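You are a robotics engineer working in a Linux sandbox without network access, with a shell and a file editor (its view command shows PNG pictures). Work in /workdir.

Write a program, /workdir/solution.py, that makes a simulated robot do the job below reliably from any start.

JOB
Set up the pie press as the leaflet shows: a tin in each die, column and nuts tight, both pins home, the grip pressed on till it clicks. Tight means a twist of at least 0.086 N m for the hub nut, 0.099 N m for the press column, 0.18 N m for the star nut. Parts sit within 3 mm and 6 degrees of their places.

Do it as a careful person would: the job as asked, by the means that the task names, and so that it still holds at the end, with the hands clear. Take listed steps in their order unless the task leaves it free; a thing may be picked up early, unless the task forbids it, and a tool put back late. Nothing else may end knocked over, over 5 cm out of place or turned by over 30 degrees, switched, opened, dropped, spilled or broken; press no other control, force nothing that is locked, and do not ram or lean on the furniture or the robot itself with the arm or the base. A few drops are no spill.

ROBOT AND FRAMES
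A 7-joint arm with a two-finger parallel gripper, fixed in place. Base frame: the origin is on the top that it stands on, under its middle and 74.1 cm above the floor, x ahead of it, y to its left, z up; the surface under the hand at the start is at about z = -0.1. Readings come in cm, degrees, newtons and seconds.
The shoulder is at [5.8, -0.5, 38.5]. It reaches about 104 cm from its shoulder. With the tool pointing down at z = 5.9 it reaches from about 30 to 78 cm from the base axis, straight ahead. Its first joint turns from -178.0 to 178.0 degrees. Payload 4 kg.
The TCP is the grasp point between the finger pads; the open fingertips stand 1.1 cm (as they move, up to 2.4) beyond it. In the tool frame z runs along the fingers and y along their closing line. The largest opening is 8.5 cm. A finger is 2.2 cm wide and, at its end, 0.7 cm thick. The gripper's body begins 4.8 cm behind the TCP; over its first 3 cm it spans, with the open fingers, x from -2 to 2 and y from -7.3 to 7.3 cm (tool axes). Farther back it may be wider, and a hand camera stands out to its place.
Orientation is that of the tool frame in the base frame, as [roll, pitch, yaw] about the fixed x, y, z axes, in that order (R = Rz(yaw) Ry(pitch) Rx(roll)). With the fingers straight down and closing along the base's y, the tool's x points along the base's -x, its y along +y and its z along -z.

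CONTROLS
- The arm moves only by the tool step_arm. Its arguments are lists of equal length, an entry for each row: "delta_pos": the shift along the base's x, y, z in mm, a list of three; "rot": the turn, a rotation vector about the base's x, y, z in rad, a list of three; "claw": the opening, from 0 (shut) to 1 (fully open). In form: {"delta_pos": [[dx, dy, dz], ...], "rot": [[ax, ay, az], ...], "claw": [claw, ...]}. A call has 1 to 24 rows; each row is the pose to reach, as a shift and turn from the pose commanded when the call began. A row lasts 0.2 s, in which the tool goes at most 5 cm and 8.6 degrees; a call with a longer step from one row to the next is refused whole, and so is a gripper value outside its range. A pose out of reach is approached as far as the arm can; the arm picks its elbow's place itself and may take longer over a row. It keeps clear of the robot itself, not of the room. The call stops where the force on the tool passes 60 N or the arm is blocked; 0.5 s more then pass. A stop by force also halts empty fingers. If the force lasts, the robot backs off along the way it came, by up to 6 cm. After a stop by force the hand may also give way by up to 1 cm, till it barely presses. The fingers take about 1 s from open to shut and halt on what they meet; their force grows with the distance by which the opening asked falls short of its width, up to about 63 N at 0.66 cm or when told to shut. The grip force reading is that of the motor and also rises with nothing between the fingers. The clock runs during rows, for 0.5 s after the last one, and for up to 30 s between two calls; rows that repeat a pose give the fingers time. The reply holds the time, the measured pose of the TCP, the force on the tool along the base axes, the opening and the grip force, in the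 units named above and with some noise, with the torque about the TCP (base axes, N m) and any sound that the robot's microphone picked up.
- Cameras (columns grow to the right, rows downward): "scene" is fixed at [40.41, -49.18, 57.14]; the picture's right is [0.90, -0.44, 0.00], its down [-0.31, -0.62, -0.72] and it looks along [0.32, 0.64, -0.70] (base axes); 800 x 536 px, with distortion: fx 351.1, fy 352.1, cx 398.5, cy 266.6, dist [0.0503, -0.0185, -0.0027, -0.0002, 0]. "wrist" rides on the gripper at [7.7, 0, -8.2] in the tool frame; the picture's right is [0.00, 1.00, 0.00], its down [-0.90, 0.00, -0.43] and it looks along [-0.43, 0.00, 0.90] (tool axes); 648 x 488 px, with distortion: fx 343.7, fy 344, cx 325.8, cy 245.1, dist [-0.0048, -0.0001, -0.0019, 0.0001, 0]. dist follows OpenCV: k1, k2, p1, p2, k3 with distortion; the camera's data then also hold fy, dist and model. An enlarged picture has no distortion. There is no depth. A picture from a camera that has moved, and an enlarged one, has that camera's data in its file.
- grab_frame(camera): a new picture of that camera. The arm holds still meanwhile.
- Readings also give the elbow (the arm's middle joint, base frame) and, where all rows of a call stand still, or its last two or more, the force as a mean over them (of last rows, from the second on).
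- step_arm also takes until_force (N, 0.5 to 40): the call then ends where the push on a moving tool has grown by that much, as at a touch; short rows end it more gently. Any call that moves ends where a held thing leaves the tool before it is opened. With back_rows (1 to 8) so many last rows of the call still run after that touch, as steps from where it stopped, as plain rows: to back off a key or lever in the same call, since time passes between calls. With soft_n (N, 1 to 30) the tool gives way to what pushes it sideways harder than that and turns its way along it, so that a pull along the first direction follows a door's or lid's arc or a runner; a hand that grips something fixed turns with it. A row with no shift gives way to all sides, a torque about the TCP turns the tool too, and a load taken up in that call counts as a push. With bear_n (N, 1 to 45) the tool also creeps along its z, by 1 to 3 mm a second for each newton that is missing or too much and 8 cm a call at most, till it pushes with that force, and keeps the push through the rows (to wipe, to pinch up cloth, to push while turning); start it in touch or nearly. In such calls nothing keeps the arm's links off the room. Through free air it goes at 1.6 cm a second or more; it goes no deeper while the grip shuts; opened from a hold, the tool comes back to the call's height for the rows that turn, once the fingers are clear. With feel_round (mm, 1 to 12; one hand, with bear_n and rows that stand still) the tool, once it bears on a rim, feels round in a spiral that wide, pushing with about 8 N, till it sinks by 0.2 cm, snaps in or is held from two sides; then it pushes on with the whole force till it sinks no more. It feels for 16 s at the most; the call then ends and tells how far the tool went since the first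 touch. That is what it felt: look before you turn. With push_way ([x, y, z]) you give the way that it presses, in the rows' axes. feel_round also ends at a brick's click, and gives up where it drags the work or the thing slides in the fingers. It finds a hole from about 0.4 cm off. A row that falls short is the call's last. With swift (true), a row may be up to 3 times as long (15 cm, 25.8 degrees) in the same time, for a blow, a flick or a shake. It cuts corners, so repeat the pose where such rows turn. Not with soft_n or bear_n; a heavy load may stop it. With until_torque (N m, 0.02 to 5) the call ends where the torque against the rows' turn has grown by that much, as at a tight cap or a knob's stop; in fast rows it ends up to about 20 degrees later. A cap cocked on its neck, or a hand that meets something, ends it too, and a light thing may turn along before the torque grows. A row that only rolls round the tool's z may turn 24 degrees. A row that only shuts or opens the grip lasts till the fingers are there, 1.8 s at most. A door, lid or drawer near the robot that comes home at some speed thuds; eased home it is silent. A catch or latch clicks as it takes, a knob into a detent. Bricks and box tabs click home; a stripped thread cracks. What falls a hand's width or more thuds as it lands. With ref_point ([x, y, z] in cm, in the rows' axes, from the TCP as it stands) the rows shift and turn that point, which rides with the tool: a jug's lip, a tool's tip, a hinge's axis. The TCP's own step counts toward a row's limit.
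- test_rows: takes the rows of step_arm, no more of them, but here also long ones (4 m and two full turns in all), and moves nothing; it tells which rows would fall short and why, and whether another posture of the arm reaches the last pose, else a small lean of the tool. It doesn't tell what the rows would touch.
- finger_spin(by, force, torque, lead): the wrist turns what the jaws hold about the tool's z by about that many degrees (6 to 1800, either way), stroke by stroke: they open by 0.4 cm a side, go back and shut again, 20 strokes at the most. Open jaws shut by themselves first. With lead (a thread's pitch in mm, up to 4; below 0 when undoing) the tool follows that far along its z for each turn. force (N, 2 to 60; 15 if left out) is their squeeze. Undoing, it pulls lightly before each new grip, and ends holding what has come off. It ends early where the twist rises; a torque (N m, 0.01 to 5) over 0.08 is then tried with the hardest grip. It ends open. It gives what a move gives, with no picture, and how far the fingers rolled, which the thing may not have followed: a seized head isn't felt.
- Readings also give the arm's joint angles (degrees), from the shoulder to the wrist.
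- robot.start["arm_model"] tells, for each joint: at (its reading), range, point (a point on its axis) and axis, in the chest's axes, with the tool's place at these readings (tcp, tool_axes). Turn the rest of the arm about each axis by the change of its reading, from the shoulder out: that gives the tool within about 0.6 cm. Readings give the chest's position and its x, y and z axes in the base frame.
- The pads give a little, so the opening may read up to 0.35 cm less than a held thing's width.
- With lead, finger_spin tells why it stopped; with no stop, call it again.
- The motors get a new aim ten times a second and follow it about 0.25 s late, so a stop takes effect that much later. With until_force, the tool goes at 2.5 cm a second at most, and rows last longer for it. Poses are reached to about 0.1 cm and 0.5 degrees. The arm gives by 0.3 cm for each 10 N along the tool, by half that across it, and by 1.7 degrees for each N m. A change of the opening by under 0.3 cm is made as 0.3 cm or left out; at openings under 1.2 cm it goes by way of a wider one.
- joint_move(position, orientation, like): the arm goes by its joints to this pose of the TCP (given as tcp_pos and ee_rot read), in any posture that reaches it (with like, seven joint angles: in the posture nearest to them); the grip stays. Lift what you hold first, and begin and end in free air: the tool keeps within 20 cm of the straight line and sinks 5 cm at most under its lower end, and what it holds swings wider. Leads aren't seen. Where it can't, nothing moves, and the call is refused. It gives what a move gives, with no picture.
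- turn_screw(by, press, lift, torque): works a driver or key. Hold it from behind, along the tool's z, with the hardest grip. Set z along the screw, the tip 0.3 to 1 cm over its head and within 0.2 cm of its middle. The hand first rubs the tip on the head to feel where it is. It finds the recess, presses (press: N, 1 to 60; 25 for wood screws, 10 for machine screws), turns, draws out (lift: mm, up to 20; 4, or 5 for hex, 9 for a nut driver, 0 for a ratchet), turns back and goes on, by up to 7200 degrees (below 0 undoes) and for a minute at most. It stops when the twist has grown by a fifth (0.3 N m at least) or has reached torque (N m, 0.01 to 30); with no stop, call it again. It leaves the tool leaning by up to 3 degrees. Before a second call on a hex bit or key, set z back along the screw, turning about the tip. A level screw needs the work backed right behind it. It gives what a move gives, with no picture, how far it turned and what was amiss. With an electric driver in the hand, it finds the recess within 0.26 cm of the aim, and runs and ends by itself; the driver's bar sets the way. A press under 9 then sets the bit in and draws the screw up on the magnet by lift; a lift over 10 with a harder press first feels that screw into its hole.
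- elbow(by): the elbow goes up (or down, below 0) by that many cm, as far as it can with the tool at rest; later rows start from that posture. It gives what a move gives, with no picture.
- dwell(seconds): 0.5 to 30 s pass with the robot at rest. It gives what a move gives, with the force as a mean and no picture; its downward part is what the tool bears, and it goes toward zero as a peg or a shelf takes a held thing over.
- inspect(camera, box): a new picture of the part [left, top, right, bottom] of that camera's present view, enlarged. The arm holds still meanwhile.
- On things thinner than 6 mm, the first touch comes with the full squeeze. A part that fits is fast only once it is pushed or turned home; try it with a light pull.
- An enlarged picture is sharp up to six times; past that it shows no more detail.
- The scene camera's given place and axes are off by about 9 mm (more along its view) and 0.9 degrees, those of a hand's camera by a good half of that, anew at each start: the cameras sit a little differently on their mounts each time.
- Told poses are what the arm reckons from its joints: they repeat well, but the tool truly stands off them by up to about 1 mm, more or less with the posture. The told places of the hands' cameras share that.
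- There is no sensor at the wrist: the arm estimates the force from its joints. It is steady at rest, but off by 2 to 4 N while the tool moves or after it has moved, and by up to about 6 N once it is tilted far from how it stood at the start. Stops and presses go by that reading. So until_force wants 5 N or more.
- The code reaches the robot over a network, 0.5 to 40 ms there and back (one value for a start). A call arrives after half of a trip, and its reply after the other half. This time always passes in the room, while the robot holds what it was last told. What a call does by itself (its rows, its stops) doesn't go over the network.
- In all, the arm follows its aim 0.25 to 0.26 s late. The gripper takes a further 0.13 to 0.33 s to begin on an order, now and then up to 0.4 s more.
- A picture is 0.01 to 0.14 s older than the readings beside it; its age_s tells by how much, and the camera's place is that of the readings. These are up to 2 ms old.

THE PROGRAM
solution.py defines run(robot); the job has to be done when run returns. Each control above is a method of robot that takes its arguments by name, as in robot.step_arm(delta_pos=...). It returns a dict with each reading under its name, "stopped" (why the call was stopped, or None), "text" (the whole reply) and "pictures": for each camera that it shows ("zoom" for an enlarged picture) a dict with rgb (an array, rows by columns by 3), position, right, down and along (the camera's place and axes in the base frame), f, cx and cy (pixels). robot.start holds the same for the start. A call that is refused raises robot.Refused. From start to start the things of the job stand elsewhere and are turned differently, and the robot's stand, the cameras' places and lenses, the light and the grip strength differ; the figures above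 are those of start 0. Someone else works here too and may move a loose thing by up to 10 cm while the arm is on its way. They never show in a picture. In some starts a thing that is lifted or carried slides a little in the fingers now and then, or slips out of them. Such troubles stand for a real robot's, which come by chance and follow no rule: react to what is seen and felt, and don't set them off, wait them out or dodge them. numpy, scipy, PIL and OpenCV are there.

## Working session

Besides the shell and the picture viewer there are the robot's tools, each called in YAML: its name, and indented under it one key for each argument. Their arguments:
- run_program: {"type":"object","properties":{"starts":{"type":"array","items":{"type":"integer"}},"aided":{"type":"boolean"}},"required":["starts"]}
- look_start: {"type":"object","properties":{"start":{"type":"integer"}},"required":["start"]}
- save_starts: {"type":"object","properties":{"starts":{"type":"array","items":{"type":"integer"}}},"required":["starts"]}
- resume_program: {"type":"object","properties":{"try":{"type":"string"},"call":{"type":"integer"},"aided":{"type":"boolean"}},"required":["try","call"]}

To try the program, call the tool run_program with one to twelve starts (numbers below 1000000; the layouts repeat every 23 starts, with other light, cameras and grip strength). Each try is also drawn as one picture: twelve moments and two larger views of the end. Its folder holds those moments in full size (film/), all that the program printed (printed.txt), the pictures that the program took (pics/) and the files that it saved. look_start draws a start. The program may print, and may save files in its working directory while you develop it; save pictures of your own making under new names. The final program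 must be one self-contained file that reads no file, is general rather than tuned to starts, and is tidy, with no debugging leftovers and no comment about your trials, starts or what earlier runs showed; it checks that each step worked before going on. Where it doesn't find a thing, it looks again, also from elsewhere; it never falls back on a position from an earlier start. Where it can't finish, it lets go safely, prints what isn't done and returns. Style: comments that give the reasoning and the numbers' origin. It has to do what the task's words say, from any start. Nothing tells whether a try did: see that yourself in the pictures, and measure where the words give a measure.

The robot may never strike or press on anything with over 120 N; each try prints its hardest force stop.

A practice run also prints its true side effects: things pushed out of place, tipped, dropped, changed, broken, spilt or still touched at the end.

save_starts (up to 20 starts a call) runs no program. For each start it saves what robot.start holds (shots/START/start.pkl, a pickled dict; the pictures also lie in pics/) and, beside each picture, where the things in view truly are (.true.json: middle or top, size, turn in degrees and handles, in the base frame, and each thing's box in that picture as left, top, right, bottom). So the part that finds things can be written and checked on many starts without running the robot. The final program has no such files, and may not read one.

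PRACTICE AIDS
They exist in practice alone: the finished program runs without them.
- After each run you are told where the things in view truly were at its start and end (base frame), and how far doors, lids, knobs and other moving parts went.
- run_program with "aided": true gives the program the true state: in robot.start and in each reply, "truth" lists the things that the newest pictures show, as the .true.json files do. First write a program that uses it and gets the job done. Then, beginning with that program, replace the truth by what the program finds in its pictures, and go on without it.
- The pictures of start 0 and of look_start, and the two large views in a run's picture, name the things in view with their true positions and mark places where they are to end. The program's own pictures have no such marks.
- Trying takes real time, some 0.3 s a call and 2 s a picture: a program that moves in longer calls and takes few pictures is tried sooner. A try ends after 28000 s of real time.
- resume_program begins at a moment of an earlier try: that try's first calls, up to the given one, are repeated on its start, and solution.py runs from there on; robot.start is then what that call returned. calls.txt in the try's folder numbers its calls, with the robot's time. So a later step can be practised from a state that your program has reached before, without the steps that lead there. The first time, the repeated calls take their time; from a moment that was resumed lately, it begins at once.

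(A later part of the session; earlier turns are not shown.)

```bash
cd /workdir && cat src/70_bench.py
```

```text
# ---------------------------------------------------------------------------
# Keeping track of the work.
# ---------------------------------------------------------------------------

BASE = PLATE + SPINDLE + STUD
PLATE_CORNERS = [(x, y, 0) for x in (-9.5, 9.5) for y in (-9.5, 14.5)]

SEEN = 0.45         # a model laid over clutter matches about a third of its edges, over its part most
CERTAIN = 0.6       # clutter does not match this well from two sides
CLEARLY = 0.06      # a freer fit always matches a little better; it has to gain this much to be believed
PATCH = 12.0        # side of the square that is searched for a missing part in one picture

ROUGHLY = Leeway((2, 2, 1, 0.6, 0.6, 4), (1.6, 1.6, 1.0), 0.4, [a * Z for a in (-2, 0, 2)])
SHOVED = Leeway((2, 2, 0, 0, 0, 4), (3, 3, 0), 0.3, grid((0, 0, 8), 2))
STANDING = Leeway((0.5, 0.5, 0, 0, 0, 2), (0.45, 0.45, 0), 0.15)
SEATED = Leeway((0.08, 0.08, 0.02, 0.1, 0.1, 1.5), (0.1, 0.1, 0), 0.1)
ASKEW = Leeway((0.5, 0.5, 0.3, 5, 5, 8), (0.6, 0.6, 0.6), 0.2, grid((8, 8, 0), 8))
# These are in tool axes: the pads centre a part, and mostly it only slides and swivels between them.
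GRIPPED = Leeway((0.05, 0.03, 0.02, 0.1, 0.3, 0.1), (0.1, 0, 0), 0.1)
SLIPPED = Leeway((0.6, 0.04, 0.6, 0.5, 10, 0.5), (1.2, 0, 1.5), 0.15, grid((0, 24, 0), 4))
TWISTED = Leeway((0.6, 0.3, 0.6, 10, 10, 15), (0.6, 0.3, 0.6), 0.15, grid((10, 10, 20), 10))
CAUGHT = Leeway((0.6, 0.3, 3, 10, 10, 5), (0.6, 0.3, 4), 0.3, grid((12, 12, 0), 3))     # by its end, as it fell


class Bench:
    """Knows where the press and the parts are, looks for them and moves the hand among them."""

    def __init__(self, robot):
        self.arm = Arm(robot)
        self.eye = Eye(robot, self.arm)
        self.board, self.bodies = None, {}      # the board's frame is the press frame as first found
        self.fixed_to_press = ["plate", "spindle", "stud"]
        self.held = self.grasp = None           # the part in the fingers, and its pose in the tool frame
        self.hold = None                        # how it is pinched
        self.plate_seen = None                  # the plate's pose as it last showed from the rest pose
        self.before = None                      # the scene camera's picture from before the present step
        self.blocked = []                       # tool poses that the fingers failed to reach in this step

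    @property
    def press(self):
        return self.bodies["plate"].pose

    @property
    def parts(self):
        return [body for body in self.bodies.values() if isinstance(body, Part)]

    def room(self, *without):
        # Behind the board are the robot's own stand and a wall; the hand goes there only after a fallen part.
        rear = max(BOARD_HIGH[1], *(part.points(inv(self.board) @ part.pose)[:, 1].max() for part in self.parts)) + 3
        bodies = [body for body in self.bodies.values() if body not in (self.held, *without)]
        return Room(self.board, bodies, rear, self.blocked)

    def loose_near(self, part, pose, reach):
        """The other parts not yet fitted that come within reach of a part at a pose, the nearest first."""
        gaps = {other: box_distances(other.points(inv(pose) @ other.pose), part.box.low, part.box.high).min()
                for other in self.parts if other is not part and other.name not in self.fixed_to_press}
        return [other for other in sorted(gaps, key=gaps.get) if gaps[other] < reach]

    def screens(self, body, point):
        """Shapes and poses of what may hide a body at a point from the hand camera."""
        near = [(other.shape, other.pose) for other in self.bodies.values()
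                if other not in (body, self.held) and norm(other.middle() - point) < 12 + other.radius]
        if self.held not in (None, body):
            near.append((self.held.shape, self.arm.pose @ self.grasp))
        return near

    def load(self):
        """What moves with the tool, as pairs of a pose in its frame and boxes."""
        hand = [(np.eye(4), limits(hand_shape(self.arm.width)))]
        return hand + [(self.grasp, limits([self.held.box]))] if self.held else hand

    def travel(self, goal):
        """Takes the hand, with what it holds, to a pose by a clear way. An empty hand should arrive
        with room for the wrist to turn on."""
        arm, pace = self.arm, 2.0 if self.held else 3.4
        for last_try in (False, False, True):
            route = self.room().route(arm.aim, goal, self.load(), pace)
            watch = self.mind_elbow if max(map(side_lean, [arm.aim, *route])) > 22 else None
            stopped = arm.glide(*route, pace=pace + 1.5, watch=watch) or ""
            joint_at_end = "at its end" in arm.reply["text"]
            self.check_grip()
            if self.held and stopped:
                self.look_in_hand()
            arrived = norm(place(arm.pose) - place(goal)) < 0.2 and norm(turn_between(arm.pose, goal)) < 1
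            if arrived and (last_try or self.held or not arm.is_wound_up()):
                return
            if last_try or "force" in stopped or "outside" in stopped:
                raise Trouble(f"the hand did not arrive ({stopped})")
            if joint_at_end or arm.is_wound_up():
                with suppress(Trouble):
                    arm.unwind_above(goal, SWIVEL)

    def elbow_room(self):
        elbow = vec(*self.arm.reply["elbow"])
        x, y, _ = apply(inv(self.board), elbow)
        return min(SIDE_WALL - x, BACK_WALL - y,
                   *(np.linalg.norm(body.points() - elbow, axis=1).min() for body in self.bodies.values()))

    def mind_elbow(self):
        """When the hand leans aside, the arm lets its elbow swing out by up to 4 cm a row. Raises it
        if it nears a wall or the leaflet, and tells how many rows may go by before the next check."""
        if self.elbow_room() < 15:
            with suppress(Trouble):
                self.arm.call("elbow", by=30)
        return max(3, int(self.elbow_room() / 4))

    def check_grip(self):
        """Fingers that have lost their part go on to the opening asked, which takes them a moment."""
        if not self.held:
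            return
        if self.arm.width < self.hold.width - 0.3 or "left the tool" in (self.arm.reply["stopped"] or ""):
            self.arm.wait()
        if self.arm.width < self.arm.claw * FULL_OPENING + 0.1:
            part, self.held = self.held, None
            part.lost_at = self.arm.pose @ self.grasp
            raise Trouble(f"the {part.name} is not in the fingers")

    def look_in_hand(self):
        """Measures how the part sits in the fingers, where it may have slid."""
        self.check_grip()
        pose, frame = self.arm.pose @ self.grasp, self.arm.pose.copy()
        frame[:3, 3] = apply(pose, self.hold.point)
        found = self.measure(self.held, pose, frame, GRIPPED, SLIPPED, TWISTED, CAUGHT)
        if found is None:
            self.arm.wait()
            self.check_grip()
            raise Trouble(f"the {self.held.name} does not show in the fingers")
        self.grasp = inv(self.arm.pose) @ found

    def find_plate(self):
        """The press frame to about 1 cm, from the first of several pictures that shows the plate."""
        for camera, pose in (("wrist", REST), ("wrist", tool_pose((48, 0, 37), -25)),
                             ("wrist", tool_pose((63, 0, 37), 180)), ("scene", tool_pose((35, 25, 37), -90))):
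            self.arm.glide(pose)
            view = self.eye.picture(camera)
            found = [locate(view, BASE, guess, [], guess, ROUGHLY) for guess in plate_candidates(view)]
            press, quality = max(found, key=lambda result: result[1], default=(None, 0))
            if quality > SEEN:
                return level(press)
        raise Trouble("the base plate is not to be seen")

    def survey(self):
        """Measures the press frame together with the hand camera's true mount. The fits leave under
        1 mm of play, far less than the told mount is off. Pictures from all round tell the two
        apart, since an error of the mount turns with the hand and the plate does not."""
        self.arm.rest()
        press = self.find_plate()
        middle = apply(press, np.mean(PLATE_CORNERS, 0))
        views, corners = [], []
        for yaw, lean in ((-45, 18), (-80, -15), (-160, 0), (-200, -25), (-270, 15), (-300, -5)):
            self.arm.glide(self.eye.viewpoint(middle, 36, bearing(middle) + yaw, lean))
            view = self.eye.look_at(apply(press, PLATE_CORNERS), 2)
            found, quality = locate(view, BASE, press, [], press, ROUGHLY)
            if quality > 0.6:
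                views.append(view)
                corners.append(view.pixels(apply(inv(view.pose) @ found, PLATE_CORNERS)))
        if len(views) < 4:
            raise Trouble("the base plate does not show clearly enough")

        # The unknowns: the mount (6), the press frame (4) and the arm's own error at each picture (3).
        def poses(k):
            return lambda x: (shift(x[10 + 3 * k:13 + 3 * k]) @ views[k].told @ shift(x[:3]) @ turn(x[3:6]),
                              shift(x[6:9]) @ press @ turn(x[9] * Z))

        def misfit(x):
            pairs = [poses(k)(x) for k in range(len(views))]
            pixels = [view.pixels(apply(inv(camera) @ plate, PLATE_CORNERS))
                      for view, (camera, plate) in zip(views, pairs)]
            return np.r_[x / spread, np.subtract(pixels, corners).ravel()]

        spread = np.r_[[0.6] * 6, [3.0] * 4, [0.035] * 3 * len(views)]
        x = fit_edges([(view, BASE, [], poses(k)) for k, view in enumerate(views)],
                      least_squares(misfit, 0 * spread).x, spread, (0.15, 0.08, 0.04, 0.04))
        self.eye.mount = shift(x[:3]) @ turn(x[3:6])
        self.board = poses(0)(x)[1]
        self.bodies = lay_out(self.board)
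        self.withdraw()
        self.find_leaflet()
        self.before = self.overview()

    def find_leaflet(self):
        """It stands somewhere behind the board, where a part that rolls off comes to lie against it."""
        behind = self.board @ shift(0, BOARD_HIGH[1] + 8, BOARD_LOW[2])
        anywhere = Leeway((12, 12, 0, 0, 0, 20), (12, 6, 0), 0.5, grid((0, 0, 24), 1.5))
        found, quality = locate(self.eye.picture("wrist"), LEAFLET + PRINT, behind, [], behind, anywhere)
        if quality > SEEN:
            self.bodies["leaflet"] = Body("leaflet", LEAFLET, found)

    def viewpoints(self, target, distance):
        """Up to three tool poses that look at a point from different sides, with nothing in between."""
        room, load = self.room(), self.load()
        poses = [self.eye.viewpoint(target, distance + more, bearing(target) + yaw, lean)
                 for yaw in range(-300, -20, 30) for lean in range(-60, 61, 15) for more in (0, 7)]
        cameras = np.array([place(pose @ self.eye.on_tool) for pose in poses])
        near, screens = target + grid((2, 2, 0), 2), self.screens(None, target)
        costs = vec(*[room.cost(pose, [self.arm.width]) for pose in poses])
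        for k in np.flatnonzero(costs < np.inf):
            ray = cameras[k] - target
            costs[k] += norm(ray) / 5 + 8 * hidden_by(screens, near + 3 * unit(ray), cameras[k]).mean()
            if min(room.least_gap(poses[k], load, 3.0), 1.5 * reach_margin(poses[k])) < 3.0:
                costs[k] = np.inf
        return [poses[k] for k in best_apart(1 / (1 + costs), cameras, 3, 0.45 * distance)]

    def withdraw(self):
        """Goes to the rest pose. The plate stands loose on the board, and a sideways push may have
        shifted the whole press; seen from one and the same posture, a shift of 1.5 mm shows."""
        with suppress(Trouble):
            self.travel(REST)
        self.arm.rest()
        self.arm.open_to(FULL_OPENING)
        self.arm.wait()
        plate = self.bodies["plate"]
        found, quality = locate(self.eye.look_at(plate.points(), 3), PLATE, plate.pose,
                                self.screens(plate, plate.middle()), plate.pose, SHOVED)
        if quality < SEEN:
            raise Trouble("the base plate is not where it was")
        if self.plate_seen is None:
            self.plate_seen = found
        if abs(plate.points(found) - plate.points(self.plate_seen)).max() > 0.15:
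            change, self.plate_seen = found @ inv(self.plate_seen), found
            for name in self.fixed_to_press:
                self.bodies[name].pose = change @ self.bodies[name].pose

    def measure(self, part, pose, frame, *leeways, to_beat=SEEN):
        """Fits a part near a pose in a new picture; None if it isn't there. One picture shows depth
        poorly, so each wider leeway has to give a clearly better match than those before it."""
        view = self.eye.look_at(part.points(pose), 1.0)
        others = self.screens(part, part.middle(pose))
        best = None
        for leeway in leeways:
            found, quality = locate(view, part.shape, pose, others, frame, leeway)
            if quality > to_beat:
                best, to_beat = found, quality
            # The lever is seen edge on, where a wrong height and slope can match better by chance.
            to_beat += CLEARLY * (2.5 if part.shape is LEVER else 1)
            if to_beat > 0.88:      # hardly any fit matches better than that
                break
        return best

    def sight(self, part, likely=STANDING):
        """Looks closely at a part where it was last known, and tells whether it is there."""
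        found = self.measure(part, part.pose, shift(part.middle()), likely, ASKEW)
        part.pose, part.lost_at = (part.pose, part.pose) if found is None else (found, None)
        return found is not None

    def visit(self, part):
        """Goes to look at a part, from up to three sides, and searches for it if it is gone. Tells
        whether it is still where it was."""
        known = part.pose
        for viewpoint in self.viewpoints(part.middle(), 16 + part.radius):
            self.travel(viewpoint)
            there = self.sight(part) and part.sits_at(known)
            part.pose = known
            if there:
                return True
        part.lost_at = known
        self.search(part)
        return part.sits_at(known)

    def twins(self, part):
        """The other parts of its kind whose places are known."""
        return [other for other in self.parts
                if other.kind == part.kind and other is not part and other.lost_at is None]

    def share_buried(self, part, pose):
        """The share of a part at a pose that would lie so deep in the press as to show from no side."""
        press = [(body.shape, body.pose) for body in map(self.bodies.get, self.fixed_to_press)]
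        buried = part.points(pose) + NEARLY * Z
        for side in (pose[:3, 2], Z + X, Z + Y, Z - X, Z - Y):
            buried = buried[hidden_by(press, buried, place(pose) + 50 * side)]
        return len(buried) / len(part.cloud)

    def ground(self, *without):
        """What a fallen part can come to lie on; it slides off the leaflet."""
        return self.room(self.bodies.get("leaflet"), *without)

    def candidates(self, part, view, spot, leaning):
        """Poses near a spot at which a picture may show the part, the likeliest first. Every attitude
        is tried at every place, at the height where the part would rest there."""
        room, step = self.ground(part), float(np.clip(part.radius / 10, 0.28, 0.5))
        spots, guesses, scores = spot + grid((PATCH / 2 + 1, PATCH / 2 + 1, 0), step), [], []
        for twin in self.twins(part):
            spots = spots[np.linalg.norm((spots - twin.middle())[:, :2], axis=1) > 1.2]
        for attitude in part.resting(8) + (part.leaning(12) if leaning else []):
            places = room.settled(part.points(attitude), spots)
            middle = np.median(places, 0)
            score = view.scan(part.shape, shift(middle) @ attitude, [], places - middle, step)
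            for k in best_apart(score, places, 3, 1.5):
                guesses.append(shift(places[k]) @ attitude)
                scores.append(score[k])
        marks = np.array([np.r_[part.middle(pose), 3 * pose[:3, 2], 3 * pose[:3, 1] * (part.repeat == 360)]
                          for pose in guesses])
        guesses = [guesses[k] for k in best_apart(scores, marks, 24, 1.0)]
        guesses += [pose for pose in (part.pose, part.lost_at, part.seat) if pose is not None]
        found = sorted((self.refine(part, [view], guess, step) for guess in guesses), key=lambda pair: -pair[1])
        middles = np.array([part.middle(pose) for pose, _ in found])
        return [found[k][0] for k in best_apart([quality - SEEN for _, quality in found], middles, 2, 1.0)]

    def refine(self, part, views, pose, slack):
        """Fits a part, free in all directions, to pictures. Returns its pose and its match, in which the
        worst picture counts most. A few edges match anywhere, so a part that is largely hidden counts less,
        and where it would lie within another thing, that thing's edges have matched."""
        frame, others = shift(part.middle(pose)), self.screens(part, part.middle(pose))
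        terms = [(view, part.shape, others, lambda x, view=view: (view.pose, nudged(pose, frame, x))) for view in views]
        found = nudged(pose, frame, fit_edges(terms, np.zeros(6), (1, 1, 1, 15, 15, 15), np.geomspace(slack, 0.02, 6)))
        if any(norm(twin.middle() - part.middle(found)) < 1 for twin in self.twins(part)):
            return found, 0.0
        matches = [view.match(part.shape, found, others)
                   * min(1, view.share_shown(part.points(found), others) / 0.6) ** 0.4 for view in views]
        return found, (min(matches) + np.mean(matches)) / 2 - 0.3 * self.share_buried(part, found)

    def cross_check(self, part, view, pose):
        """Looks at a candidate from another side, which also fixes its depth. Returns pose and match."""
        middle = part.middle(pose)
        ray = unit(place(view.pose) - middle)
        self.travel(min(self.viewpoints(middle, 18 + part.radius), default=REST,
                        key=lambda tool: unit(place(tool @ self.eye.on_tool) - middle) @ ray))
        second = self.eye.look_at(part.points(pose), 1.5)
        pose, _ = locate(second, part.shape, pose, self.screens(part, middle), shift(middle) @ turn(swing(Z, ray)),
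                         Leeway((0.1, 0.1, 1.5, 0, 0, 0), (0, 0, 2.4), 0.2))
        pose, quality = self.refine(part, [view, second], pose, 0.15)
        return self.ground(part).laid_flat(part, pose), quality

    def overview(self):
        return self.eye.look_at(apply(self.board, grid((42, 21, 0), 21) + BOARD * Z), 6, "scene")

    def changed_spots(self):
        """Where the table looks different from before the present step, the clearest first."""
        self.withdraw()
        spots = apply(self.board, grid((56, 30, 0), 1.0) + 10 * Y)
        spots = self.ground().settled(np.zeros((1, 3)), spots) + 0.5 * Z
        return spots[best_apart(self.overview().change_at(spots, self.before) - 0.04, spots, 5, PATCH / 2)]

    def sightings(self, part, hints):
        """Looks for a missing part: first where something has changed, then patch by patch outward from
        where it was lost. Near there it may lean on something or be hidden from one side."""
        last = part.middle(part.lost_at)
        spots = last * (X + Y) + self.press[2, 3] * Z + grid((4 * PATCH, 4 * PATCH, 0), PATCH)
        spots = list(spots[box_distances(apply(inv(self.board), spots), BOARD_LOW, BOARD_HIGH + 5 * Y) < 6])
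        spots += [] if part.seat is None else [part.middle(part.seat)]
        ranked = [(0.2 * k, hint) for k, hint in enumerate(hints)]
        ranked += [(0.3 + norm((spot - last)[:2]) / PATCH, spot) for spot in spots]
        looks = sorted((rank + side, k, side) for k, (rank, _) in enumerate(ranked) for side in range(3))
        for _, k, side in looks[:40]:
            rank, spot = ranked[k]
            with suppress(Trouble):
                for viewpoint in self.viewpoints(spot, 22 + part.radius)[side:side + 1]:
                    self.travel(viewpoint)
                    view = self.eye.look_at([spot], 0.7 * PATCH + part.radius)
                    for pose in self.candidates(part, view, spot, leaning=rank < 1.8):
                        yield self.cross_check(part, view, pose)

    def search(self, part, hints=None):
        """If a part is missing, finds it. Clutter can pass for a small part, so a weak match is
        believed only when further looks bring no better one."""
        if part.lost_at is None:
            return
        best = None, SEEN + CLEARLY
        for count, found in enumerate(self.sightings(part, self.changed_spots() if hints is None else hints)):
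            best = max(best, found, key=lambda pair: pair[1])
            if best[0] is not None and best[1] > CERTAIN - 0.005 * count:
                break
        if best[0] is None:
            raise Trouble(f"the {part.name} is not to be found")
        part.pose, part.lost_at = best[0], None
```

```bash
cd /workdir && cat src/10_base.py && grep -n "def best_apart" -A16 src/*.py && cat src/50_arm.py
```

```text
from collections import Counter, namedtuple
from contextlib import suppress
from functools import cache, cached_property, partial

import cv2
import numpy as np
from scipy.optimize import least_squares
from scipy.spatial.transform import Rotation


# ---------------------------------------------------------------------------
# Poses. Lengths are in cm and angles in degrees; a pose is a 4 x 4 matrix.
# ---------------------------------------------------------------------------

X, Y, Z = np.eye(3)


def vec(*values):
    return np.array(values, float)


def norm(v):
    return float(np.linalg.norm(v))


def unit(v):
    return np.asarray(v, float) / max(norm(v), 1e-12)


def shift(*offset):
    """A pure shift, given as three numbers or as one vector."""
    pose = np.eye(4)
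    pose[:3, 3] = offset if len(offset) == 3 else offset[0]
    return pose


def turn(rotvec):
    """A pure turn, given as its axis times its angle."""
    pose = np.eye(4)
    pose[:3, :3] = cv2.Rodrigues(np.radians(np.asarray(rotvec, float)))[0]
    return pose


def turn_about(point, rotvec):
    return shift(point) @ turn(rotvec) @ shift(-np.asarray(point, float))


def inv(pose):
    out = np.eye(4)
    out[:3, :3] = pose[:3, :3].T
    out[:3, 3] = -pose[:3, :3].T @ pose[:3, 3]
    return out


def apply(pose, points):
    return np.asarray(points, float) @ pose[:3, :3].T + pose[:3, 3]


def place(pose):
    return pose[:3, 3].copy()


def turn_between(start, goal):
    """The turn (axis times angle, outer axes) that takes one pose's attitude to another's."""
    return Rotation.from_matrix(goal[:3, :3] @ start[:3, :3].T).as_rotvec(degrees=True)


def swing(start, goal):
    """The least turn that takes one direction to another."""
    axis = np.cross(start, goal)
    return unit(axis) * np.degrees(np.arctan2(norm(axis), np.dot(start, goal)))


def heading(v):
    return float(np.degrees(np.arctan2(v[1], v[0])))


def wrap(angle, period=360.0):
    return (angle + period / 2) % period - period / 2


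def level(pose):
    """The pose with its z turned upright."""
    return shift(place(pose)) @ turn(heading(pose[:3, 0]) * Z)
src/40_vision.py:184:def best_apart(scores, points, count, apart):
src/40_vision.py-185-    """Indices of the best scores whose points lie at least `apart` from each other."""
src/40_vision.py-186-    scores, chosen = np.array(scores, float), []
src/40_vision.py-187-    while len(chosen) < count and scores.max() > 0:
src/40_vision.py-188-        chosen.append(int(scores.argmax()))
src/40_vision.py-189-        scores[np.linalg.norm(points - points[chosen[-1]], axis=1) < apart] = 0
src/40_vision.py-190-    return chosen
src/40_vision.py-191-
src/40_vision.py-192-
src/40_vision.py-193-# How far a thing may be off the pose where it is looked for: a coarse search covers shifts up to
src/40_vision.py-194-# `reach`, `step` apart, and the `turns`; `spread` is for the fine fit, as in fit_edges.
src/40_vision.py-195-Leeway = namedtuple("Leeway", "spread reach step turns", defaults=[[(0, 0, 0)]])
src/40_vision.py-196-
src/40_vision.py-197-
src/40_vision.py-198-def locate(view, shape, pose, others, frame, leeway):
src/40_vision.py-199-    """Finds a shape near a pose, with the leeway given in the frame's axes: a coarse search, then
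src/40_vision.py-200-    fine fits from the pose itself and the three best places. Returns the best and its match."""


# ---------------------------------------------------------------------------
# The arm and its camera.
# ---------------------------------------------------------------------------

DOWN = np.diag([-1.0, 1.0, -1.0, 1.0])      # fingers down, camera on the side of the robot
SHOULDER = vec(6.0, 0.0, 38.5)
UPPER_ARM, FOREARM, HAND_LENGTH = 42.1, 31.4, 31.0      # from the joint places in the arm's model


class Trouble(Exception):
    """A step did not go as planned."""


def tool_pose(point, yaw, lean=0.0):
    """Fingers down with the camera looking toward the heading `yaw`, then leant toward it."""
    return shift(point) @ turn(yaw * Z) @ turn(-lean * Y) @ DOWN


REST = tool_pose((55, 5, 37), -90)      # high over the work, where each joint has room both ways
SWIVEL = 18         # the elbow is kept this far to the left, away from the leaflet's stand


def bearing(point):
    return heading(point[:2] - SHOULDER[:2])


def lean_and_twist(pose):
    """Splits a tool attitude into a lean from the vertical and a twist about it. The twist is what
    joint 7 reads with the elbow up, so going evenly between two twists stays within its range."""
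    lean = swing(-Z, pose[:3, 2])
    return lean, wrap(heading((turn(-lean) @ pose)[:3, 0]) - bearing(place(pose)))


def side_lean(pose):
    """How far the tool leans out of the upright plane through the shoulder."""
    return abs(lean_and_twist(pose)[0] @ unit((place(pose) - SHOULDER) * (X + Y)))


def between(start, goal, pace, turn_pace):
    """Evenly spaced poses from one pose (left out) to another."""
    (lean0, twist0), (lean1, twist1) = lean_and_twist(start), lean_and_twist(goal)
    yaw0, yaw1 = twist0 + bearing(place(start)) + 180, twist1 + bearing(place(goal)) + 180
    way = place(goal) - place(start)
    count = int(max(norm(way) / pace, (norm(lean1 - lean0) + abs(yaw1 - yaw0)) / turn_pace)) + 1
    return [shift(place(start) + s * way) @ turn(lean0 + s * (lean1 - lean0))
            @ turn((yaw0 + s * (yaw1 - yaw0)) * Z) @ DOWN for s in np.arange(1, count + 1) / count]


def shoulder_to_wrist(pose):
    return place(pose) - HAND_LENGTH * pose[:3, 2] - SHOULDER


def triangle_angle(side, other_side, opposite):
    return np.degrees(np.arccos((side ** 2 + other_side ** 2 - opposite ** 2) / (2 * side * other_side)))


def reach_margin(pose):
    """How comfortably the arm reaches a tool pose with its elbow up, roughly in cm to spare."""
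    to_wrist = shoulder_to_wrist(pose)
    span = norm(to_wrist)
    # The elbow bends by 2 to 145 degrees, which puts the wrist 24.3 to 73.5 cm from the shoulder.
    # With the wrist over the base or far round to a side, the elbow would near the walls behind the robot.
    margin = min(span - 24.6, 73.4 - span, norm(to_wrist[:2]) - 19, (60 - abs(heading(to_wrist) - 20)) / 2)
    if margin < 0:
        return margin
    forearm = apply(turn(triangle_angle(span, FOREARM, UPPER_ARM) * unit(np.cross(Z, to_wrist))), to_wrist)
    bend, twist = norm(swing(forearm, pose[:3, 2])), abs(lean_and_twist(pose)[1])
    return min(margin, (110 - bend) / 4, (165 - twist) / 8)     # joints 6 and 7 end at 117 and 175


def postures(pose, swivel):
    """Joint angles for a tool pose with the elbow swung to the left by `swivel`, one set for each
    way that the wrist can bend. Shoulder and wrist each turn about z, y and z."""
    to_wrist = shoulder_to_wrist(pose)
    span, left = min(norm(to_wrist), UPPER_ARM + FOREARM - 0.1), unit(np.cross(Z, to_wrist))
    rise, dip = triangle_angle(span, UPPER_ARM, FOREARM), triangle_angle(span, FOREARM, UPPER_ARM)
    upper_arm = turn(-swivel * unit(to_wrist)) @ turn(swing(Z, to_wrist) - rise * left) @ turn(heading(to_wrist) * Z)
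    wrist = inv(upper_arm @ turn((rise + dip) * Y)) @ pose @ turn(180 * Z)
    (j1, j2, j3), (j5, j6, j7) = Rotation.from_matrix([upper_arm[:3, :3], wrist[:3, :3]]).as_euler("ZYZ", degrees=True)
    return wrap(vec([j1, j2, -j3, rise + dip, -j5, j6, -j7], [j1, j2, -j3, rise + dip, 180 - j5, -j6, 180 - j7]))


def shoulder_load(pose, mass):
    """The share of the shoulder's strength that it takes to lift `mass` kg at a far tool pose. The
    arm acts as 2 kg at the elbow, 2 at the wrist and 1 at the tool, and stalls at 333 kg cm."""
    return (2 * UPPER_ARM + 2 * norm(shoulder_to_wrist(pose)[:2])
            + (1 + mass) * norm((place(pose) - SHOULDER)[:2])) / 333


class Arm:
    """Moves the tool to absolute poses and keeps the latest readings. Rows count from the pose last
    commanded, which the robot does not tell; `aim` is this program's reckoning of it."""

    def __init__(self, robot):
        self.robot, self.sounds = robot, ""
        self.read(robot.start)
        self.aim, self.samples = self.pose, 1
        self.claw = min(1.0, self.width / FULL_OPENING)

    def read(self, reply):
        self.reply = reply
        self.pose = shift(reply["tcp_pos"])
        self.pose[:3, :3] = Rotation.from_euler("xyz", reply["ee_rot"], degrees=True).as_matrix()
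        self.width = reply["width"]
        self.sounds += str(reply.get("heard") or "")

    def call(self, control, **arguments):
        """Runs a control that leaves the tool at a pose of its own choosing."""
        try:
            self.read(getattr(self.robot, control)(**arguments))
        except self.robot.Refused as refusal:
            raise Trouble(f"{control} was refused ({refusal})") from refusal
        self.aim, self.samples = self.pose, 1
        return self.reply

    def follow(self, poses, watch=None, **options):
        """Goes through the poses, a row each. Returns why it stopped, or None. A `watch` runs before
        each call and tells how many rows may go by till the next."""
        while poses:
            count = watch() if watch else 24
            rows, poses = poses[:count], poses[count:]
            self.read(self.robot.step_arm(
                delta_pos=[(10 * (place(row) - place(self.aim))).tolist() for row in rows],
                rot=[np.radians(turn_between(self.aim, row)).tolist() for row in rows],
                claw=[self.claw] * len(rows), **options))
            self.aim = rows[-1]
            # After a stop, or short of a pose out of reach, the robot goes on from where it stands.
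            if self.reply["stopped"] or "out of reach" in self.reply["text"]:
                self.aim, self.samples = self.pose, 0
                return self.reply["stopped"] or "out of reach"
        return None

    def move(self, *goals, pace=4.0, **options):
        """Goes through the goals in straight lines, `pace` cm a row."""
        poses, start = [], self.aim
        for goal in goals:
            poses += between(start, goal, pace, min(7.0, 2 * pace))
            start = goal
        return self.follow(poses, **options)

    def slide(self, offset, **options):
        return self.move(shift(offset) @ self.aim, **options)

    def glide(self, *goals, **options):
        """A move that comes to rest in free air, which takes three more rows. There the tool lands
        within 1 mm of the commanded pose, so the mean of such landings corrects the reckoning."""
        stopped = self.move(*goals, *[goals[-1]] * 3, **options)
        miss, twist = place(self.pose) - place(self.aim), turn_between(self.aim, self.pose)
        self.samples = min(self.samples + 1, 6) if norm(miss) < 0.16 and norm(twist) < 0.7 else 1
        self.aim = shift(miss / self.samples) @ turn_about(place(self.aim), twist / self.samples) @ self.aim
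        return stopped

    def wipe(self, offset, force):
        """Slides while it bears down with a force, at whatever height that takes."""
        self.slide(offset, pace=0.15, bear_n=force, push_way=[0, 0, -1])
        self.aim, self.samples = self.pose, 0

    def wait(self):
        self.follow([self.aim] * 4)

    def open_to(self, opening):
        self.claw = float(np.clip(opening / FULL_OPENING, 0, 1))
        self.follow([self.aim])

    def take_posture(self, pose, joints):
        """Goes straight up to a pose's height, then by the joints to that pose, with angles near those
        given. The robot's search for a way does not succeed every time."""
        angles = Rotation.from_matrix(pose[:3, :3]).as_euler("xyz", degrees=True)
        for higher in range(6):
            self.slide(max(0, pose[2, 3] + higher - self.aim[2, 3]) * Z)
            with suppress(Trouble):
                self.call("joint_move", position=place(pose).tolist(), orientation=angles.tolist(),
                          like=joints.tolist())
                return
        raise Trouble("the arm finds no way to another posture")

    def rest(self):
        """Rows let elbow and wrist drift toward their stops; this brings them back."""
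        self.take_posture(REST, postures(REST, SWIVEL)[0])

    def unwind_above(self, pose, swivel):
        """Goes to above a pose, clear of the press, in the posture that leaves joints 5 and 7 most room there."""
        way = abs(postures(pose, swivel)[:, 4::2]).max(1).argmin()
        above = shift(max(0, 30 - pose[2, 3]) * Z) @ pose
        self.take_posture(above, postures(above, swivel)[way])

    def is_wound_up(self):
        return abs(vec(*self.reply["joint angles"])[4::2]).max() > 167

    def swing_elbow_out(self):
        """With the elbow out to the side, the joint along the upper arm bears part of a far load."""
        pose = self.aim
        self.unwind_above(pose, 60)
        self.glide(pose)
        self.call("elbow", by=SHOULDER[2] - self.reply["elbow"][2])
        self.glide(pose)


class Eye:
    """The cameras. `mount` is how the hand camera truly sits against its told pose."""

    def __init__(self, robot, arm):
        self.robot, self.arm = robot, arm
        self.lenses = robot.start["pictures"]
        self.on_tool = inv(arm.pose) @ camera_pose(self.lenses["wrist"])
        self.mount = np.eye(4)

    def picture(self, camera, box=None):
        rows, columns = self.lenses[camera]["rgb"].shape[:2]
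        box = np.clip([0, 0, columns, rows] if box is None else box, 0, [columns, rows] * 2)
        picture = self.robot.inspect(camera=camera, box=[float(edge) for edge in box])["pictures"]["zoom"]
        return View(picture, self.mount if camera == "wrist" else np.eye(4),
                    (hand_shape(self.arm.width), self.arm.pose))

    def look_at(self, points, margin, camera="wrist"):
        """An enlarged picture that holds the points with `margin` cm around them."""
        lens = self.lenses[camera]
        pose = self.arm.pose @ self.on_tool @ self.mount if camera == "wrist" else camera_pose(lens)
        seen = apply(inv(pose), points)
        scale = lens["f"] / np.maximum(seen[:, 2:], 3.0)
        pixels = vec(lens["cx"], lens["cy"]) + seen[:, :2] * scale
        size = vec(*lens["rgb"].shape[1::-1])
        low = np.clip((pixels - margin * scale).min(0), 0, size)
        high = np.clip((pixels + margin * scale).max(0), 0, size)
        half = size / 2 * max(1 / 6, *((high - low) / size))       # sharp up to six times
        middle = np.clip((low + high) / 2, half, size - half)
        return self.picture(camera, np.r_[middle - half, middle + half])

    def viewpoint(self, target, distance, yaw, lean):
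        """The tool pose that has the target a little above the picture's middle, clear of the fingers."""
        attitude = tool_pose((0, 0, 0), yaw, lean)
        return shift(target - apply(attitude @ self.on_tool, distance * unit((0, -0.2, 1)))) @ attitude
```

```bash
cd /workdir && cat dev/fin.py && python3 dev/fin.py 037 && cat dev/b.sh && cat dev/tail.py && cat dev/ed.py
```

```text
exec(open('/workdir/dev/lib.py').read())
for d in sorted(glob.glob(f'/workdir/runs/{sys.argv[1]}*')):
    _,poses,st=pickle.load(open(sorted(glob.glob(d+'/v*.pkl'))[-1],'rb')); P=inv(st['poses']['plate'])
    g=P@poses[-1]; h=P@st['poses']['head']; l=P@st['poses']['lever']
    print(d[-3:],'grip mid',apply(g,4.45*Z),'axis deg',np.degrees(g[[0,2],2]).round(1),'head yaw %.1f lever yaw %.1f'%(heading(h[:3,0]),heading(l[:3,0])),'plate',six(inv(st['board'])@st['poses']['plate'])[[0,1,5]])
148 grip mid [-0.21 -1.13 11.58] axis deg [-1.2 -3.9] head yaw 0.1 lever yaw -1.3 plate [0. 0. 0.]
149 grip mid [-0.18 -1.14 11.76] axis deg [-1.  -2.6] head yaw -0.4 lever yaw -1.1 plate [0. 0. 0.]
150 grip mid [-0.01 -1.12 11.79] axis deg [ 0.  -2.5] head yaw 0.1 lever yaw 0.8 plate [0. 0. 0.]
151 grip mid [ 0.   -1.05 11.75] axis deg [-0.1 -2.1] head yaw -0.1 lever yaw -0.3 plate [0. 0. 0.]
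152 grip mid [-0.19 -1.16 11.68] axis deg [-1.2 -3. ] head yaw -0.4 lever yaw -1.7 plate [0. 0. 0.]
153 grip mid [-0.19 -1.1  11.76] axis deg [-0.7 -2.4] head yaw -0.7 lever yaw -0.8 plate [0. 0. 0.]
154 grip mid [-0.1  -1.1  11.65] axis deg [-0.6 -3.3] head yaw -0.7 lever yaw -0.9 plate [0. 0. 0.]
155 grip mid [-0.16 -1.14 11.8 ] axis deg [-0.9 -2.5] head yaw -0.5 lever yaw -1.0 plate [0. 0. 0.]
156 grip mid [-0.37 -1.09 11.92] axis deg [-2.1 -0.8] head yaw -0.2 lever yaw -2.2 plate [0. 0. 0.]
157 grip mid [-0.11 -1.11 11.79] axis deg [-0.4 -2.7] head yaw -0.1 lever yaw -0.5 plate [0. 0. 0.]
158 grip mid [-0.27 -1.15 11.81] axis deg [-1.5 -1.9] head yaw 0.6 lever yaw -1.9 plate [0. 0. 0.]
159 grip mid [-0.47 -1.17 11.82] axis deg [-2.4 -2. ] head yaw -0.2 lever yaw -1.6 plate [0. 0. 0.]
#!/bin/bash
# b.sh [UNTIL] [RUN STATE] ; env X=extra python file.  Builds solution.py with the dev tail; prints the call to resume from.
cd /workdir; R=None; F=0
if [ -n "$2" ]; then d=$(ls -d runs/$2*|head -1); R="'/workdir/$d/state_$3.pkl'"; F=$(grep "=== state $3 " $d/log.txt | awk '{print $5}'); echo resume $d call $F; grep "=== state $3 " $d/log.txt; awk -v f=$F '$1>=f-1&&$1<=f+1' $d/calls.txt; fi
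(cat src/*.py dev/tail.py; echo "RESUME=$R; FIRST=$F; UNTIL='${1:-end}'"; [ -n "$X" ] && cat $X) > solution.py
python3 -m py_compile solution.py

# ======================= development tail (not part of the final program) =======================
import copy,pickle,time,functools,os,traceback
np.set_printoptions(precision=2,suppress=True,linewidth=250)
log=functools.partial(print,file=open('log.txt','w',buffering=1))
J=[None]; NP=[0]; T0=time.time(); DEPTH=[0]
def six(P): return np.r_[place(P),turn_between(np.eye(4),P)]
def name_of(shape): return next((k.lower() for k,v in globals().items() if v is shape and k.isupper()),'?')
def dump(view,tag,items,extra={}):
    NP[0]+=1; im=np.uint8(view.image)
    for (sh,P,oth),col in zip(items,[(255,0,255),(0,255,0),(0,255,255)]*9):
        p,n,w=view.outline(sh,P,oth,8)
        for q in view.pixels(apply(inv(view.pose)@P,p)): cv2.circle(im,(int(q[0]*8),int(q[1]*8)),9,col,-1,cv2.LINE_AA,3)
    v=copy.copy(view); v.image=cv2.imencode('.jpg',np.uint8(v.image),[cv2.IMWRITE_JPEG_QUALITY,97,cv2.IMWRITE_JPEG_SAMPLING_FACTOR,cv2.IMWRITE_JPEG_SAMPLING_FACTOR_444])[1]; v.smooth=v.maps=None; v.hand=(J[0].arm.width,v.hand[1])
    tag=f'{NP[0]:03d}_{tag.replace(" ","")}'
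    pickle.dump((v.__dict__,[P for _,P,_ in items],dict(state(),truth=J[0].arm.robot.truth,**extra)),open(f'v{tag}.pkl','wb')); cv2.imwrite(f'o{tag}.jpg',im[...,::-1],[cv2.IMWRITE_JPEG_QUALITY,80])
    return NP[0]
def state():
    j=J[0]
    return dict(board=j.board,mount=j.eye.mount,on_tool=j.eye.on_tool,poses={n:b.pose for n,b in j.bodies.items()},fixed=list(j.fixed_to_press),held=j.held and j.held.name,grasp=j.grasp,tool=j.arm.pose,plate_seen=j.plate_seen,marks={n:(b.lost_at,b.seat) for n,b in j.bodies.items() if isinstance(b,Part)})
def truth(part,pose):
    j=J[0]; c=part.middle(pose); key=part.name.rstrip(' 1234')
    t=[t for t in j.arm.robot.truth if t['name'].endswith(key)]
    if not t: return ''
    t=min(t,key=lambda t:norm(t['centre']-c)); return f"T{(t['centre']-c)@j.board[:3,:3]} tilt {t['tilt']} yaw {t['yaw']}"
SKIP=('t','force','width','grasp_force','mean force','torque','text','truth','pictures','tcp_pos','ee_rot','elbow','chest position','chest axes','joint angles',"joints allow a turn about the tool's z of",'arm_model','stops so far','hardest press of base, trunk or arm so far')
class Spy:
    def __init__(s,robot):
        s.r=robot; s.start=robot.start; s.Refused=robot.Refused; s.last={}; s.n=FIRST; s.truth=[]; s.note(robot.start,'start',{})
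    def note(s,r,name,k):
        odd={k:(v[:130] if isinstance(v,str) else v) for k,v in r.items() if v is not None and k not in SKIP and not k.startswith('stopped in') and 'times; it has' not in k}
        if 'until_force' in k and 'changed' in str(r['stopped']): odd.pop('stopped')
        if odd or name in('joint_move','elbow'): log('  !call',s.n,name,odd,r.get('joint angles'),r.get('elbow'))
        if r.get('pictures'): s.truth=r.get('truth',[])
        j=J[0]
        for t in r.get('truth',[]) if r.get('pictures') else []:
            old=s.last.setdefault(t['name'],[]); c=vec(*t['centre'])
            if j and j.bodies and old and min(norm(c-o) for o in old)>.4 and min(norm(c-(b.middle(j.arm.pose@j.grasp) if b is j.held else b.middle())) for b in j.bodies.values() if t['name'].endswith(b.name.rstrip(' 1234')) or b.name=='plate')>.4:
                log('  !moved',s.n,t['name'],apply(inv(j.board),c),t['tilt'],t['yaw'])
            old.append(c)
    def __getattr__(s,name):
        def f(**k):
            try: r=getattr(s.r,name)(**k)
            except s.Refused as e: log('NOTE refused',name,e); raise
            s.n+=1; s.note(r,name,k); return r
        return f
def wrap_method(cls,name):
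    def deco(g):
        f=getattr(cls,name); setattr(cls,name,lambda s,*a,**k:g(lambda:f(s,*a,**k),s,*a,**k))
    return deco
LOC=[]; _locate=locate
def locate(view,shape,pose,others,frame,leeway):
    P,q=_locate(view,shape,pose,others,frame,leeway); LOC.append((view,shape,P,others,q,six(inv(frame)@P@inv(pose)@frame))); del LOC[:-12]; return P,q
@wrap_method(Bench,'measure')
def _(f,s,part,pose,frame,likely,*a,**k):
    del LOC[:]; P=f(); tag='h' if part is s.held else 's'
    n=dump(LOC[0][0],tag+part.name,[l[1:4] for l in LOC]+[(part.shape,pose,LOC[0][3])]*(P is None))
    wide=P is None or P is not LOC[0][2]
    log(f' {tag}{n}',part.name,[round(l[4],2) for l in LOC],LOC[0][5],*(['WIDE' if P is not None else 'NONE',next((l for l in LOC if l[2] is P),LOC[-1])[5]] if wide else []),truth(part,pose if P is None else P)); return P
@wrap_method(Bench,'survey')
def _(f,s):
    f(); log('survey',[round(l[4],2) for l in LOC],six(s.board),six(s.eye.mount))
def rel(s,part,P): return f"{apply(inv(s.board),part.middle(P))} ax{P[:3,2]@s.board[:3,:3]}"
@wrap_method(Bench,'changed_spots')
def _(f,s):
    h=f(); v=VIEW[0]; n=dump(v,'scene',[([Loop(1.5,np.eye(4))],shift(p),[]) for p in h]); pickle.dump((np.uint8(s.before.image),np.uint8(v.image)),open(f'pair{n}.pkl','wb'))
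    log(f' HINTS{n}',*[f'{apply(inv(s.board),p).round()}{c:.2f}' for p,c in zip(h,v.change_at(h,s.before) if len(h) else [])]); return h
@wrap_method(Arm,'unwind_above')
def _(f,s,pose,sw):
    log('NOTE unwind',sw,np.int32(s.reply['joint angles'])); return f()
@wrap_method(Arm,'wipe')
def _(f,s,way,force):
    a=s.pose; f0=s.reply['force']; f(); log(' wipe',way@J[0].board[:3,:3],'lean',round(norm(lean_and_twist(a)[0])),'went',(place(s.pose)-place(a))@J[0].board[:3,:3],f0,s.reply['force'])
@wrap_method(Bench,'visit')
def _(f,s,part):
    log(' visit',part.name); return f()
@wrap_method(Bench,'search')
def _(f,s,part,*a):
    if part.lost_at is None: return
    log('SEARCH',part.name,'call',s.arm.robot.n,'lost',rel(s,part,part.lost_at)); f(); log(' FOUND',part.name,rel(s,part,part.pose),truth(part,part.pose))
REF=[]
@wrap_method(Bench,'refine')
def _(f,s,part,views,*a):
    P,q=f(); REF.append((views[-1],P,q)); return P,q
@wrap_method(Bench,'candidates')
def _(f,s,part,view,spot,**k):
    del REF[:]; t=time.process_time(); g=f(); n=dump(view,'g'+part.name,[(part.shape,P,[]) for P in g[:2]],dict(spot=spot,**k))
    log(f'  g{n}',apply(inv(s.board),spot),np.sort([r[2] for r in REF])[::-1][:4],*([rel(s,part,g[0]),truth(part,g[0])] if g else []),'cpu',round(time.process_time()-t)); return g
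@wrap_method(Bench,'cross_check')
def _(f,s,part,*a):
    del REF[:]; P=f(); v,Q,q=REF[-1]; log(f"  x{dump(v,'x'+part.name,[(part.shape,Q,[])])}",round(q,2),truth(part,Q),'' if norm(turn_between(P[0],Q))<1e-6 else 'snapped'); return P
@wrap_method(Bench,'withdraw')
def _(f,s):
    old=s.plate_seen; f(); l=LOC[-1]
    if old is not None: log(' plate',round(l[4],2),six(inv(old)@l[2])[[0,1,5]],'' if old is s.plate_seen else f"NOTE shifted {dump(l[0],'plate',[l[1:4]])}")
    name=s.fixed_to_press[-1]; save(name if name not in SAVED else f'c{s.arm.robot.n+1}'); SAVED.add(name)
    if name==UNTIL: raise Enough()
SAVED=set()
@wrap_method(Fitter,'take')
def _(f,s,part,tr):
    l,t=lean_and_twist(part.pose@tr.tool); log('take',part.name,'hold',part.holds.index(tr.hold),'lean',round(norm(l)),'twist',round(t),'cost',round(float(tr.cost),1),'load',round(shoulder_load(part.pose@tr.tool,part.mass),2),'call',s.arm.robot.n); return f()
@wrap_method(Fitter,'drag_out')
def _(f,s,part):
    log('NOTE drag',part.name,rel(s,part,part.pose),'call',s.arm.robot.n); return f()
@wrap_method(Assembly,'sight_head')
def _(f,s):
    f(); log('  head at',six(inv(s.press)@s.bodies['head'].pose),'board yaw',round(heading(s.press[:3,0]),1))
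@wrap_method(Fitter,'move_over')
def _(f,s,part,tr):
    log('NOTE move over',part.name,rel(s,part,part.pose),'->',rel(s,part,tr.end)); return f()
@wrap_method(Fitter,'lift')
def _(f,s):
    r=s.arm.reply; log(' gripped',r['width'],r['grasp_force'],r['force'],np.int32(r['joint angles'])); f()
@wrap_method(Fitter,'push')
def _(f,s,goal,*a):
    f0=vec(*s.arm.reply['force']); out=f(); r=s.arm.reply; log(' push',*a,apply(inv(goal),place(s.arm.pose@s.grasp)),'STOP' if r['stopped'] else '','dF',(r['force']-f0)@goal[:3,:3],r['width'],r['grasp_force'],'call',s.arm.robot.n); return out
VIEW=[None]
@wrap_method(Eye,'picture')
def _(f,s,*a):
    VIEW[0]=f(); return VIEW[0]
@wrap_method(Assembly,'offer')
def _(f,s,goal,depth,guides):
    g=f(); d=g@inv(goal); n=dump(VIEW[0],'f'+s.held.name,[(b.shape,d@b.pose,s.screens(b,place(g))) for b in map(s.bodies.get,guides)]) if guides else ''
    log(f' offer{n}',apply(inv(goal),place(g)),np.int32(s.arm.reply['joint angles'])); return g
@wrap_method(Fitter,'let_go')
def _(f,s):
    log('LET GO call',s.arm.robot.n); return f()
class Enough(Exception): pass
def save(tag):
    j=J[0]; j.arm.follow([j.arm.aim]); tag=tag.replace(' ','')
    log('=== state',tag,'call',j.arm.robot.n,'t',j.arm.reply['t'],'real',round(time.time()-T0))
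    pickle.dump((state(),{c:dict(p,rgb=p['rgb'].shape) for c,p in j.arm.robot.start['pictures'].items()}),open(f'state_{tag}.pkl','wb'))
def restore(j,st):
    j.board,j.eye.mount,j.eye.on_tool,j.fixed_to_press=st['board'],st['mount'],st['on_tool'],list(st['fixed']); j.bodies=lay_out(j.board)
    for n,p in st['poses'].items():
        if n in j.bodies: j.bodies[n].pose=p
    if 'leaflet' in st['poses']: j.bodies['leaflet']=Body('leaflet',LEAFLET,st['poses']['leaflet'])
    j.plate_seen=st.get('plate_seen')
    for n,m in st.get('marks',{}).items(): j.bodies[n].lost_at,j.bodies[n].seat=m
_print=print
def print(*a): _print(*a); log('PRINT',*a)
_run=run; _init=Bench.__init__
def __init(s,robot): _init(s,robot); J[0]=s
Bench.__init__=__init
def run(robot):
    robot=Spy(robot)
    if RESUME:
        st,pics=pickle.load(open(RESUME,'rb')); robot.start['pictures']={c:dict(p,rgb=np.zeros(p['rgb'],np.uint8)) for c,p in pics.items()}
        Bench.survey=lambda s:(restore(s,st),globals().get('prepare',lambda j:0)(s))
    else:
        sv=Bench.survey; Bench.survey=lambda s:(sv(s),save('survey'),globals().get('prepare',lambda j:0)(s))
    try: _run(robot)
    except Enough: pass
    except Exception: log(traceback.format_exc()); _print('CRASH',traceback.format_exc()[-150:])
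    log('END real',round(time.time()-T0))
def sub(path,*pairs):
    path='/workdir/'+path; s=open(path).read()
    for old,new in zip(pairs[::2],pairs[1::2]):
        assert s.count(old)==1,(s.count(old),old); s=s.replace(old,new)
    open(path,'w').write(s)
def cut(path,a,b,new):
    path='/workdir/'+path; s=open(path).read(); i=s.index(a); k=s.index(b,i) if b else len(s); open(path,'w').write(s[:i]+new+s[k:])
```

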